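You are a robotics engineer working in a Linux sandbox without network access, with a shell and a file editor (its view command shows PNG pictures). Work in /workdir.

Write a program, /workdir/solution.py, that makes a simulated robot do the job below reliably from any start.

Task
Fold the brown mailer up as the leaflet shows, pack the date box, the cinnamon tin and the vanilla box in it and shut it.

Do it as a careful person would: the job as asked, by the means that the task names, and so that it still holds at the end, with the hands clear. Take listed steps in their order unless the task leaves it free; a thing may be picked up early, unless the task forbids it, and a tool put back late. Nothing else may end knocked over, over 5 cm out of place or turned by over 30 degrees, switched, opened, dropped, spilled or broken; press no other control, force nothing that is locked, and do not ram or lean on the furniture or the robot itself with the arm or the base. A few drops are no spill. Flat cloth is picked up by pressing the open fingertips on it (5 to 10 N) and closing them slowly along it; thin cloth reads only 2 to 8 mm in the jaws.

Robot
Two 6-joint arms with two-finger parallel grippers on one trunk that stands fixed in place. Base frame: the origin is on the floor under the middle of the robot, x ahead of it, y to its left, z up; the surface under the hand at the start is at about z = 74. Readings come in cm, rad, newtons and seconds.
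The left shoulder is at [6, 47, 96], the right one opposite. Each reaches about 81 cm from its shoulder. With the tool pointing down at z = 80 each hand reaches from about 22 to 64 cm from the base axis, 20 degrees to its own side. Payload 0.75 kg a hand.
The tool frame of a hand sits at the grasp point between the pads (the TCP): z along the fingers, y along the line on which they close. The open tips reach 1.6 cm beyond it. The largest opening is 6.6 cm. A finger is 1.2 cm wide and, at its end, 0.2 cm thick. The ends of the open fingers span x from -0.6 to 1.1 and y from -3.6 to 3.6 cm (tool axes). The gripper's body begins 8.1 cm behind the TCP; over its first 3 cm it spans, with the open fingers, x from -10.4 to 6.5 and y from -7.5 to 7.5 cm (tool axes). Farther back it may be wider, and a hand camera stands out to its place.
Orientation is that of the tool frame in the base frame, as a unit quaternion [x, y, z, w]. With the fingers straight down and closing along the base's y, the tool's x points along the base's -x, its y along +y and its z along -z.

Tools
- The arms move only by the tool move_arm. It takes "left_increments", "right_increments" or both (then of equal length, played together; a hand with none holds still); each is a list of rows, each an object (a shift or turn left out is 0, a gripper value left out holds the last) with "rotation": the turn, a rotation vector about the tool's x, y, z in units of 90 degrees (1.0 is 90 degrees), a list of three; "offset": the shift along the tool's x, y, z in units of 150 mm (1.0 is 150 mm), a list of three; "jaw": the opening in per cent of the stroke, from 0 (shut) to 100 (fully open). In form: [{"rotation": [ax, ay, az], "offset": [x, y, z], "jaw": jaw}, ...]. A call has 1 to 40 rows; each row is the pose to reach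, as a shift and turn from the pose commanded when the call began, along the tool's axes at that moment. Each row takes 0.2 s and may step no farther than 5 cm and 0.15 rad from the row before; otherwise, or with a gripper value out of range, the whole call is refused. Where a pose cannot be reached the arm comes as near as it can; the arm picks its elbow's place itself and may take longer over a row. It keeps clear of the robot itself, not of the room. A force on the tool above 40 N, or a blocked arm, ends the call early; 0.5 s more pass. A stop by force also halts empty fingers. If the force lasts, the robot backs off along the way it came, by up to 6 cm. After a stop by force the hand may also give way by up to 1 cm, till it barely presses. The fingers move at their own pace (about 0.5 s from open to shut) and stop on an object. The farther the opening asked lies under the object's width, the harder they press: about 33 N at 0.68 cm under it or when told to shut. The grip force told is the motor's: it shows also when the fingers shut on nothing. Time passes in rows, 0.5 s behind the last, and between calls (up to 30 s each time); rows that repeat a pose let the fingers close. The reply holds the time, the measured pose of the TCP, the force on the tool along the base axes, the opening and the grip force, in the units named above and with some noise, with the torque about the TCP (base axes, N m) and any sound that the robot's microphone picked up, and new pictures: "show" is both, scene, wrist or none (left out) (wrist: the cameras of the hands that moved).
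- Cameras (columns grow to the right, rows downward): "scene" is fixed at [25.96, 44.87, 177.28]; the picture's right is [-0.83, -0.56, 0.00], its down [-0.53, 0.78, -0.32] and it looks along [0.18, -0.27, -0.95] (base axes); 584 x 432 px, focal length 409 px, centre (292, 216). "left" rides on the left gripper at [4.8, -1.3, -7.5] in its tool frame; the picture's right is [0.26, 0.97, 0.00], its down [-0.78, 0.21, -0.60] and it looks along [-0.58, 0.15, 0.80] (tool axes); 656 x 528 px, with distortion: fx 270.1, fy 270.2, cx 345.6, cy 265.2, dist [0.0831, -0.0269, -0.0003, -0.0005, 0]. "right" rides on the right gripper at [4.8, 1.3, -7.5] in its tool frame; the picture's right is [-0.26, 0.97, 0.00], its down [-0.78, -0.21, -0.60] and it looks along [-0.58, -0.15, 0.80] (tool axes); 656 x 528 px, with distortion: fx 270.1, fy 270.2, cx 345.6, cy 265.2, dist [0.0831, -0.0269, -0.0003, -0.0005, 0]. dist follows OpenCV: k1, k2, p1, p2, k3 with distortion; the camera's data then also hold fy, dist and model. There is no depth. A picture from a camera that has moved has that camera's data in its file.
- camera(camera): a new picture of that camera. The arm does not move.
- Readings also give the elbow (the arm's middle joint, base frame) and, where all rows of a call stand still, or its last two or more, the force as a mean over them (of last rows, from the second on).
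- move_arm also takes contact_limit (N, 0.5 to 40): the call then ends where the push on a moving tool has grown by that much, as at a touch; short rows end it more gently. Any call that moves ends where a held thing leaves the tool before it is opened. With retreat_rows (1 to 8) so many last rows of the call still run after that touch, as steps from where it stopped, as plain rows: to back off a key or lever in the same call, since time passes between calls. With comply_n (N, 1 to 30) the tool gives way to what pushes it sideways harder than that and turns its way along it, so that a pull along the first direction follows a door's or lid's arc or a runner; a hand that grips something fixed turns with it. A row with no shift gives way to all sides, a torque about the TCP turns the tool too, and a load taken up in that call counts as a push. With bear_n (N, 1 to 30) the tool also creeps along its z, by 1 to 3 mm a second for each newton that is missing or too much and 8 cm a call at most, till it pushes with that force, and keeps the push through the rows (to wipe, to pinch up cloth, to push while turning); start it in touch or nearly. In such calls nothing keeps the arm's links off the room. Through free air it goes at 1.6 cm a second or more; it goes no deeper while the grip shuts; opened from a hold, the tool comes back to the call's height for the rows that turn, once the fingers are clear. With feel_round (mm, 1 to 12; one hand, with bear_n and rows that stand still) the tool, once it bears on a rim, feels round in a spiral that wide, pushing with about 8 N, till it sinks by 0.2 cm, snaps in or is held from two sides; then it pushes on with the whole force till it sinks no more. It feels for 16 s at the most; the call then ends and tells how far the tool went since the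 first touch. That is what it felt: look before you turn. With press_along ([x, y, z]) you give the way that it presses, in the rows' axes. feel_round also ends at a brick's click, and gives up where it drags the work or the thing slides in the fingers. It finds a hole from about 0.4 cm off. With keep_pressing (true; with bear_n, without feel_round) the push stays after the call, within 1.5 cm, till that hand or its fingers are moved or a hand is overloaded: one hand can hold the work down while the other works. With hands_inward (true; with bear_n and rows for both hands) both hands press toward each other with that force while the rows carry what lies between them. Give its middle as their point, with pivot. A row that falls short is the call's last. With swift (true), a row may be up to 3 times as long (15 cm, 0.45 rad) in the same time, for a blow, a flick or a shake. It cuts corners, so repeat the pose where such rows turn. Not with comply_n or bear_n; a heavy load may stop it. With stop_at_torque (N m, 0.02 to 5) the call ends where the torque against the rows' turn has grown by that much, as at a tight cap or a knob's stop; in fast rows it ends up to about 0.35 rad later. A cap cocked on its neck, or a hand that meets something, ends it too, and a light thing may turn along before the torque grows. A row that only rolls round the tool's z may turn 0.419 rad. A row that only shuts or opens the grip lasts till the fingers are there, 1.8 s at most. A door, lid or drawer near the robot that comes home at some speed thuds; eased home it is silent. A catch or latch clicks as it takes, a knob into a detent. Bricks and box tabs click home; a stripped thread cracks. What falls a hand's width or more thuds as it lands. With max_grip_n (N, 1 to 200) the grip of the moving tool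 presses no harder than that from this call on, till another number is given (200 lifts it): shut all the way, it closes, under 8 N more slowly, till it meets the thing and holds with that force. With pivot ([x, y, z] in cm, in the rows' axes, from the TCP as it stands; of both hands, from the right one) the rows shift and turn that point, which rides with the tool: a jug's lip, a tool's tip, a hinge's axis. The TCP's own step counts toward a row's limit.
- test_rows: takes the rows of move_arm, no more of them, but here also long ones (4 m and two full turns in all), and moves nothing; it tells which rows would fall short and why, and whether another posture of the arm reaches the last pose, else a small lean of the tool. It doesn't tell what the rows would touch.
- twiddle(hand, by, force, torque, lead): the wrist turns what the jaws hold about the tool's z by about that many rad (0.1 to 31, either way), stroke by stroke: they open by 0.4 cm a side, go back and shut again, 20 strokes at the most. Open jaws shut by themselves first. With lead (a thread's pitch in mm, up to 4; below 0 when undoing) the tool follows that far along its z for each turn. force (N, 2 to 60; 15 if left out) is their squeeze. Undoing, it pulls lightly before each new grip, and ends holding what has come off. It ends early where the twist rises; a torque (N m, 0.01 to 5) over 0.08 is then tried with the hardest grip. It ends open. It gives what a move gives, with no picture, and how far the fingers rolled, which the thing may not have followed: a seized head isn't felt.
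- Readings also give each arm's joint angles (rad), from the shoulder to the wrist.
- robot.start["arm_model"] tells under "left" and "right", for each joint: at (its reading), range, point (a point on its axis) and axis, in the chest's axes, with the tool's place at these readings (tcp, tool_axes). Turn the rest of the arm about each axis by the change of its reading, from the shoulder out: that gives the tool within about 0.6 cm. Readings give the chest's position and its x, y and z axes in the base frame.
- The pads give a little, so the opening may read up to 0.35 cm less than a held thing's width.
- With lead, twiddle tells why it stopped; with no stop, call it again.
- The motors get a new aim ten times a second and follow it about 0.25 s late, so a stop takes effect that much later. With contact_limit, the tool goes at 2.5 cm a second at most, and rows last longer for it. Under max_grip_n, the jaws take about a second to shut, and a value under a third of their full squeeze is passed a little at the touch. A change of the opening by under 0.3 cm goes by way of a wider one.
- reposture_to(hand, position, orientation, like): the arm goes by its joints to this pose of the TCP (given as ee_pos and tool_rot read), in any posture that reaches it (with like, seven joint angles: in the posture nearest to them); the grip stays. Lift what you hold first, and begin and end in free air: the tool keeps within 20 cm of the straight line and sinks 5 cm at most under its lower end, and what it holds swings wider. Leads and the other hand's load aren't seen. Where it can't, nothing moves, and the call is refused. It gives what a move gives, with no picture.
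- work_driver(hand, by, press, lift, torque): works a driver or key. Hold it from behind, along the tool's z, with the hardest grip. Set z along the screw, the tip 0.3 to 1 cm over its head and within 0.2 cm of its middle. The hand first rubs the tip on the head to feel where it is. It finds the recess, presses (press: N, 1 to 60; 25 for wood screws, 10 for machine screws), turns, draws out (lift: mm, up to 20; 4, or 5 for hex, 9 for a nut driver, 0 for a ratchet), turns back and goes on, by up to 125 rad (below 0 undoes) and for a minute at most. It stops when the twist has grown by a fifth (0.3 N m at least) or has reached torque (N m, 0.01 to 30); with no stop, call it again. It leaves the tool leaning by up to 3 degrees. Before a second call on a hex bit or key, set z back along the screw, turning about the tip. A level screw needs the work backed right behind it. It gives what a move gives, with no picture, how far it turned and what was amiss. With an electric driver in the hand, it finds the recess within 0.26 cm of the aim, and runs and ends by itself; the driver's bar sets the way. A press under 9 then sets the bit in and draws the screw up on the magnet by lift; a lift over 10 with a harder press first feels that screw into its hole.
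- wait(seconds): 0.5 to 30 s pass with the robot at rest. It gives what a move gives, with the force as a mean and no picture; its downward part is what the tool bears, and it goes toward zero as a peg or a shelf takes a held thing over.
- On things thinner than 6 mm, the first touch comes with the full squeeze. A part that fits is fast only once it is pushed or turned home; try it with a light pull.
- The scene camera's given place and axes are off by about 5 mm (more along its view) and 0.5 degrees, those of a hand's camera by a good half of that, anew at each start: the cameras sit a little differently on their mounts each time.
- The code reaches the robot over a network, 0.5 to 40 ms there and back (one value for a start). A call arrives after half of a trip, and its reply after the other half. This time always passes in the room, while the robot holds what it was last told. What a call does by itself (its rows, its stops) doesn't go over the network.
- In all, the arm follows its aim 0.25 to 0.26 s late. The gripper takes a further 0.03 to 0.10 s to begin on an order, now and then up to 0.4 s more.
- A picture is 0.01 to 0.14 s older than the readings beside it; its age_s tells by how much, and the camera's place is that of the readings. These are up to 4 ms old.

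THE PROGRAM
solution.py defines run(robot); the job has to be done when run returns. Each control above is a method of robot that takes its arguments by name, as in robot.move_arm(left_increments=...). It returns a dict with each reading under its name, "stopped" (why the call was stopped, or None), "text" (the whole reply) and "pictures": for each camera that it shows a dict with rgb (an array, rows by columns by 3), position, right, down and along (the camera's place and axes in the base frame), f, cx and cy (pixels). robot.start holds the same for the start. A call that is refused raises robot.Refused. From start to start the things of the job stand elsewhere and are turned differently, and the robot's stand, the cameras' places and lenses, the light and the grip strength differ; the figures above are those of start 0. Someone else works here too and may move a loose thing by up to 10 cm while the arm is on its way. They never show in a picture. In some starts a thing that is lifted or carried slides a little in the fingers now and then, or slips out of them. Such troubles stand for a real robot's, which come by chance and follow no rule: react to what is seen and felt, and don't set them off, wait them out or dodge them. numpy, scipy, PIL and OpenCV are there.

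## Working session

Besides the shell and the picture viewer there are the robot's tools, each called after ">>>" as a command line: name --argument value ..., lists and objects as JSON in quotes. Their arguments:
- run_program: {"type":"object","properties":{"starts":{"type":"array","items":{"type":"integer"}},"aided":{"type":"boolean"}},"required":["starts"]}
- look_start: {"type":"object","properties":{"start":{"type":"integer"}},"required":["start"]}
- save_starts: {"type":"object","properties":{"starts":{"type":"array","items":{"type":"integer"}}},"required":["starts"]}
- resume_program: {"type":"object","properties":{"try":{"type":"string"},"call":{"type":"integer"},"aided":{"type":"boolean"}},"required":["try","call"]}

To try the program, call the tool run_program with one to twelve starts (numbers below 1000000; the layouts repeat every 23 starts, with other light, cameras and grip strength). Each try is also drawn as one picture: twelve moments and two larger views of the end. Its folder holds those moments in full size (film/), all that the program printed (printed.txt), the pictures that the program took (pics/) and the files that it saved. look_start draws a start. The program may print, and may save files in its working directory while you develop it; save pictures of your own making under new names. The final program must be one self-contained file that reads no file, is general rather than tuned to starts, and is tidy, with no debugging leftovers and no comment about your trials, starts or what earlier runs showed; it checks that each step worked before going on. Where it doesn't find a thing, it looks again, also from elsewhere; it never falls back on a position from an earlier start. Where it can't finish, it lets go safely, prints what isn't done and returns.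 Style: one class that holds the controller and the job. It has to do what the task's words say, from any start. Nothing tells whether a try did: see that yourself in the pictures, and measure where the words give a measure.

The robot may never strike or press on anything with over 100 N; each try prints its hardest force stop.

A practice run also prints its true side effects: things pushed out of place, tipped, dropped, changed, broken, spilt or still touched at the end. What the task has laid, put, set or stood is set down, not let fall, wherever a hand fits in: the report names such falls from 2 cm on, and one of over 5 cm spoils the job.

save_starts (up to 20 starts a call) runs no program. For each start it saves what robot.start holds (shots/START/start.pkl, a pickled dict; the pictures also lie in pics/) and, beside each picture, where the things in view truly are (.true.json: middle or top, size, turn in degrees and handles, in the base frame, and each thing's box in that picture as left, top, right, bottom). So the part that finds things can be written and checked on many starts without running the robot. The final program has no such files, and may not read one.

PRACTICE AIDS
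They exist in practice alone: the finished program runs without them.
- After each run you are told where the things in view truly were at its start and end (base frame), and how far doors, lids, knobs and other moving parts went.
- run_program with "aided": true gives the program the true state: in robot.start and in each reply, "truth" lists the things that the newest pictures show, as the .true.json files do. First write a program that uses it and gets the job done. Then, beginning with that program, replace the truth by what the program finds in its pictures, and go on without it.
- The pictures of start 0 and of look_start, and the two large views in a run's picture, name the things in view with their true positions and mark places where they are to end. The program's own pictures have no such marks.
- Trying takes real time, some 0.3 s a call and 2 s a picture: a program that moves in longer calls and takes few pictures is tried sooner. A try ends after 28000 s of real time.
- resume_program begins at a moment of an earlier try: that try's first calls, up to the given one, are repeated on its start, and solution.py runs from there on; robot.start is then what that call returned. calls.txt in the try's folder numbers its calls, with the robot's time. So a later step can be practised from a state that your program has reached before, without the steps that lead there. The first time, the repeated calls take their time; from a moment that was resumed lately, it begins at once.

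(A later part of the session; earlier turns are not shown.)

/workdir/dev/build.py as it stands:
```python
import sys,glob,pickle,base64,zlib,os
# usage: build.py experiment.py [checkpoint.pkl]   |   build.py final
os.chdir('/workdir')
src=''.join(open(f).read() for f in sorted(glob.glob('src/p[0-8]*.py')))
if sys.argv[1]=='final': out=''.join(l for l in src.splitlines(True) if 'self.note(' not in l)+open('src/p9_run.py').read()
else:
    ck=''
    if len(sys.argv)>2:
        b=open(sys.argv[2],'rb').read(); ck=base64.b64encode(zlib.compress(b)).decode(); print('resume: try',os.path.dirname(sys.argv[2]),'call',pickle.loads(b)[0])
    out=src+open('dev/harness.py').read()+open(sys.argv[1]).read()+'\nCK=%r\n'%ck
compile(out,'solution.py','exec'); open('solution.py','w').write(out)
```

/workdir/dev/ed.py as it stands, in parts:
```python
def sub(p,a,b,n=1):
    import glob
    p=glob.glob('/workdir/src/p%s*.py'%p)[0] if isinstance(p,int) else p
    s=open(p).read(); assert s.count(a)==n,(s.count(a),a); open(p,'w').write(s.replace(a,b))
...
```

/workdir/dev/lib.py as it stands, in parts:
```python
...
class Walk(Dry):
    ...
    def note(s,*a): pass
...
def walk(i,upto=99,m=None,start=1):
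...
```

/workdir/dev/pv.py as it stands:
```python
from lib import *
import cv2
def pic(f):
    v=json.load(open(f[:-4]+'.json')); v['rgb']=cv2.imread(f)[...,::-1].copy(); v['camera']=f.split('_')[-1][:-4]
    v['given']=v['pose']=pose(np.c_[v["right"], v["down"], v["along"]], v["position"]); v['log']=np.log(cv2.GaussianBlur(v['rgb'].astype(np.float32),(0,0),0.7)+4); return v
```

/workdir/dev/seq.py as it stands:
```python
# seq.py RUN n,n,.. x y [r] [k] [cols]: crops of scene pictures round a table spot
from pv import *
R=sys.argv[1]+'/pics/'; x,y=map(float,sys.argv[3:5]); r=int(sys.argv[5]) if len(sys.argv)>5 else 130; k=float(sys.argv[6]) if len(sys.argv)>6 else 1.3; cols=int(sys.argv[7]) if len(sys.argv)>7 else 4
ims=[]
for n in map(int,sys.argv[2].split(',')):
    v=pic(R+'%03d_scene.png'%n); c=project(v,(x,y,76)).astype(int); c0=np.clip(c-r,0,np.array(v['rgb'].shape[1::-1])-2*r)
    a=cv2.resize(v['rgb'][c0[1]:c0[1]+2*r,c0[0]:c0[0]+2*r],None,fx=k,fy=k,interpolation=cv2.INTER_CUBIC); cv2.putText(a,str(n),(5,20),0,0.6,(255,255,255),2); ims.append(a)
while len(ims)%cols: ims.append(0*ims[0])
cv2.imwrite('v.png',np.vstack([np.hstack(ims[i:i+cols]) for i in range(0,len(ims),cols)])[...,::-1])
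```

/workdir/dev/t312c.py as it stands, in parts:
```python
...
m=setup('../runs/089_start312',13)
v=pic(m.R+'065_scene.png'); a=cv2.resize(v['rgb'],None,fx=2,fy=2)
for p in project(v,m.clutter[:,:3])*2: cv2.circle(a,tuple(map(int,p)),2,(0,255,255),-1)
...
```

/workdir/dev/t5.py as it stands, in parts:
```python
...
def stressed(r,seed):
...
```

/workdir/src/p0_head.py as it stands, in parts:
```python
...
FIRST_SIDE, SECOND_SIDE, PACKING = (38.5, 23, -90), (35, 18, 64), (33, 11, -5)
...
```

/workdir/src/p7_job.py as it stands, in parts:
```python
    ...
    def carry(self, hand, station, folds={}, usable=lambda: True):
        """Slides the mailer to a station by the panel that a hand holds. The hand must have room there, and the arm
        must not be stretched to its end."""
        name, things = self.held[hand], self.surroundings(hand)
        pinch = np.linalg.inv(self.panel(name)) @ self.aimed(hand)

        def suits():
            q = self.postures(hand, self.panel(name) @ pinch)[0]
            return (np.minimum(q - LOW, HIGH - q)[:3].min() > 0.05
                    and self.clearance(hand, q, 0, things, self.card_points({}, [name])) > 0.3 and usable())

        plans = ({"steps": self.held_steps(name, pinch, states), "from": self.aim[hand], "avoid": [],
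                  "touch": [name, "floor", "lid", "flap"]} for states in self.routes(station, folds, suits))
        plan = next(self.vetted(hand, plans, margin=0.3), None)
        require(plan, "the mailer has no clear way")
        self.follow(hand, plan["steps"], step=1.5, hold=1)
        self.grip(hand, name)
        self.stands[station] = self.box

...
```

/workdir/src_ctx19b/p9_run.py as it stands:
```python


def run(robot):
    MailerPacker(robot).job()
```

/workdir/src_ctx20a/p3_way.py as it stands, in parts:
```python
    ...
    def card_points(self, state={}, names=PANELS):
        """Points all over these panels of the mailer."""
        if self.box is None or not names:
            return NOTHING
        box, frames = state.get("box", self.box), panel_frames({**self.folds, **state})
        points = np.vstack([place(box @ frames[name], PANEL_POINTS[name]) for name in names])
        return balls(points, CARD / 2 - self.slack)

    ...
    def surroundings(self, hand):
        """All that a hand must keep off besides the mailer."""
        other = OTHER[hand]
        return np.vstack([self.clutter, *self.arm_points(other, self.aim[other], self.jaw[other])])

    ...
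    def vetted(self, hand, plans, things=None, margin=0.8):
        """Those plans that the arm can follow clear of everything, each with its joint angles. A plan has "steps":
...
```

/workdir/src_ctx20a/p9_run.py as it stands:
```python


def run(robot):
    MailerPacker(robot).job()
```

```bash
cd /workdir/dev && cp ../src_ctx20a/p0_head.py ../src/p0_head.py && python3 - <<'E'
from ed import *
sub(7,'''        name, things = self.held[hand], self.surroundings(hand)
''','''        name, things, margin = self.held[hand], self.surroundings(hand), 0.3 - self.slack / 3
''')
sub(7,"self.card_points({}, [name])) > 0.3 and usable())","self.card_points({}, [name])) > margin and usable())")
sub(7,"plan = next(self.vetted(hand, plans, margin=0.3), None)","plan = next(self.vetted(hand, plans, things, margin), None)")
E
diff ../src_ctx20a/p7_job.py ../src/p7_job.py
cat > t8.py <<'E'
from t5 import *
for seed in (1,2,3):
    i,m=stressed('088_start281',seed); walk(i,99,m)
    for sl in (0.5,1,1.5,2):
        m.slack=sl
        try: m.carry('left',SECOND_SIDE); print('ok',sl); break
        except RuntimeError as e: print(sl,e)
E
OMP_NUM_THREADS=1 timeout 570 python3 t8.py; for s in 305 306 309; do echo $s; ls ../runs/089_start$s/pics/*scene.png | sed 's/.*\///;s/_scene.png//' | tr '\n' ' '; echo; done
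```

```text
90,91c90,92
<         """Slides the mailer to a station by the panel that a hand holds, where the arm need not stretch to its end."""
<         name = self.held[hand]
---
>         """Slides the mailer to a station by the panel that a hand holds. The hand must have room there, and the arm
>         must not be stretched to its end."""
>         name, things, margin = self.held[hand], self.surroundings(hand), 0.3 - self.slack / 3
95,96c96,98
<             arm = self.postures(hand, self.panel(name) @ pinch)[0][:3]
<             return np.minimum(arm - LOW[:3], HIGH[:3] - arm).min() > 0.05 and usable()
---
>             q = self.postures(hand, self.panel(name) @ pinch)[0]
>             return (np.minimum(q - LOW, HIGH - q)[:3].min() > 0.05
>                     and self.clearance(hand, q, 0, things, self.card_points({}, [name])) > margin and usable())
100c102
<         plan = next(self.vetted(hand, plans, margin=0.3), None)
---
>         plan = next(self.vetted(hand, plans, things, margin), None)
 5 (35 29 -67) | (36 28 -100) 1s | (34 27 -102) 6s FAIL the right wall locked: RuntimeError('the mailer has no clear way') at lock_side:1912>bring_to:1645>carry:1591>require:95
0.5 the mailer has no clear way
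1 the mailer has no clear way
ok 1.5
 5 (32 30 -67) | (34 23 -106) 1s | (34 23 -102) 3s FAIL the right wall locked: RuntimeError('the mailer has no clear way') at lock_side:1912>bring_to:1645>carry:1591>require:95
ok 0.5
 5 (35 29 -67) | (36 24 -112) 1s | (34 27 -102) 5s FAIL the right wall locked: RuntimeError('the mailer has no clear way') at lock_side:1912>bring_to:1645>carry:1591>require:95
0.5 the mailer has no clear way
1 the mailer has no clear way
ok 1.5
305
000 008 065 066 070 079 105 121 139 148 154 158 160 174 176 179 189 205 207 219 244 265 269 273 282 292 294 306 325 327 328 341 347 352 356 357 370 372 380 381 407 408 409 431 432 454 455 482 488 501 505 511 516 531 
306
000 007 071 072 078 085 108 127 129 140 141 145 152 153 168 187 196 204 217 222 226 228 242 244 247 257 272 274 286 293 295 297 299 301 303 305 311 336 356 360 364 373 382 384 395 420 422 423 435 441 446 450 451 463 465 473 474 500 501 524 525 549 555 568 572 578 583 598 
309
000 008 063 064 068 082 086 096 121 137 156 165 170 174 176 190 192 195 204 220 222 234 253 274 278 282 291 301 303 315 333 335 336 349 355 360 368 369 374 382 383 388 392 393 405 407 415 416 439 440 462 463 491 497 510 514 520 525 540 
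```

```bash
cd /workdir/dev && OMP_NUM_THREADS=1 python3 seq.py ../runs/089_start309 349,355,360,368,369,374,382,383,388,392,393,405 35 16 100 1.6
```

```text
(no output)
```

View /workdir/dev/v.png

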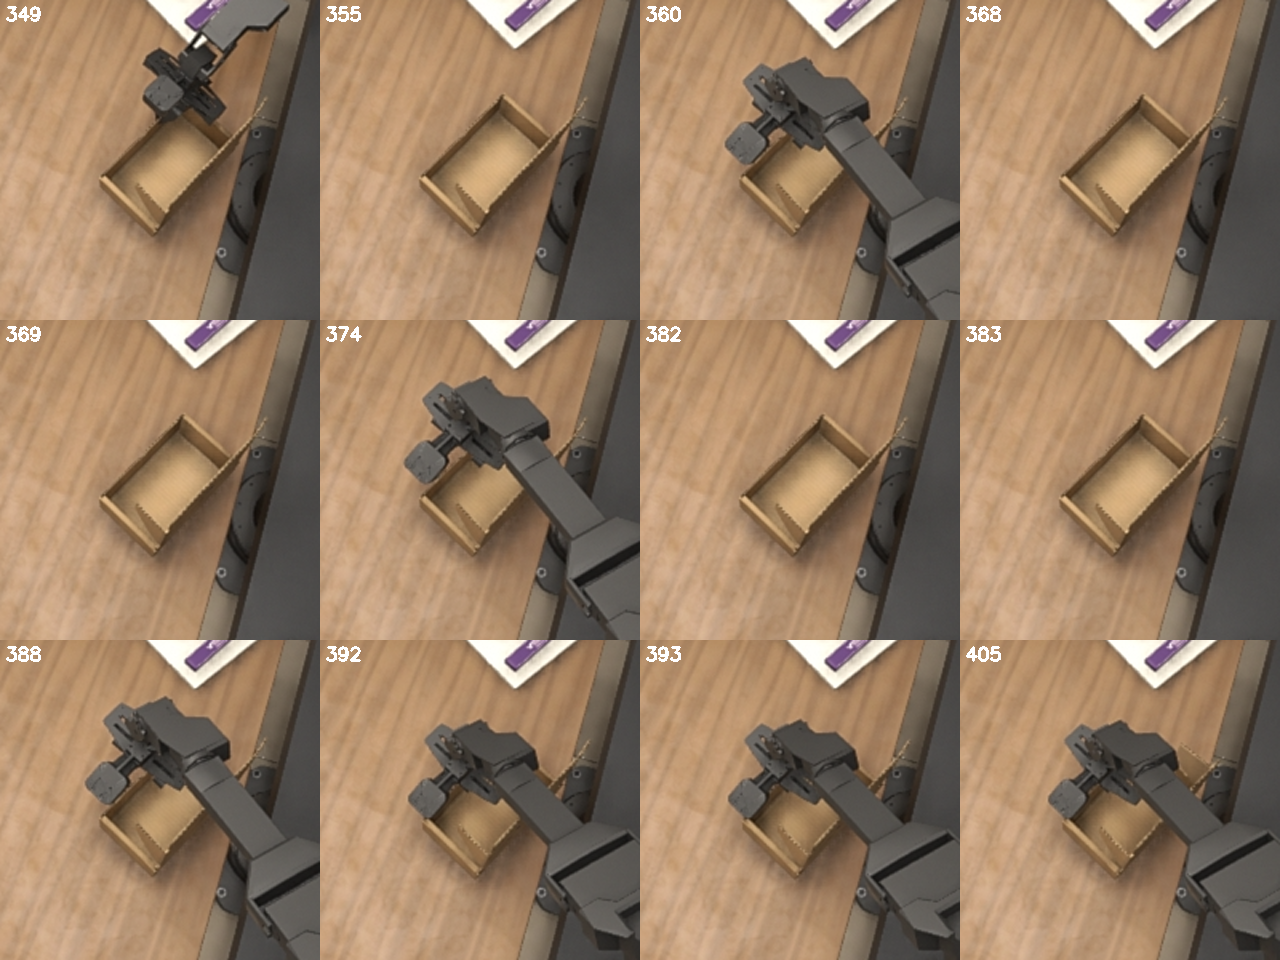

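```bash
cd /workdir && python3 dev/build.py final && cp -r src src_ctx21a && cp solution.py dev/final_090.py && diff solution.py dev/final_088.py; awk 'length>120' solution.py | wc -l; grep -c "self.note(" solution.py; python3 -m pyflakes solution.py 2>/dev/null | head
```

```text
1576,1578c1576,1577
<         """Slides the mailer to a station by the panel that a hand holds. The hand must have room there, and the arm
<         must not be stretched to its end."""
<         name, things, margin = self.held[hand], self.surroundings(hand), 0.3 - self.slack / 3
---
>         """Slides the mailer to a station by the panel that a hand holds, where the arm need not stretch to its end."""
>         name = self.held[hand]
1582,1584c1581,1582
<             q = self.postures(hand, self.panel(name) @ pinch)[0]
<             return (np.minimum(q - LOW, HIGH - q)[:3].min() > 0.05
<                     and self.clearance(hand, q, 0, things, self.card_points({}, [name])) > margin and usable())
---
>             arm = self.postures(hand, self.panel(name) @ pinch)[0][:3]
>             return np.minimum(arm - LOW[:3], HIGH[:3] - arm).min() > 0.05 and usable()
1588c1586
<         plan = next(self.vetted(hand, plans, things, margin), None)
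---
>         plan = next(self.vetted(hand, plans, margin=0.3), None)
0
0
```

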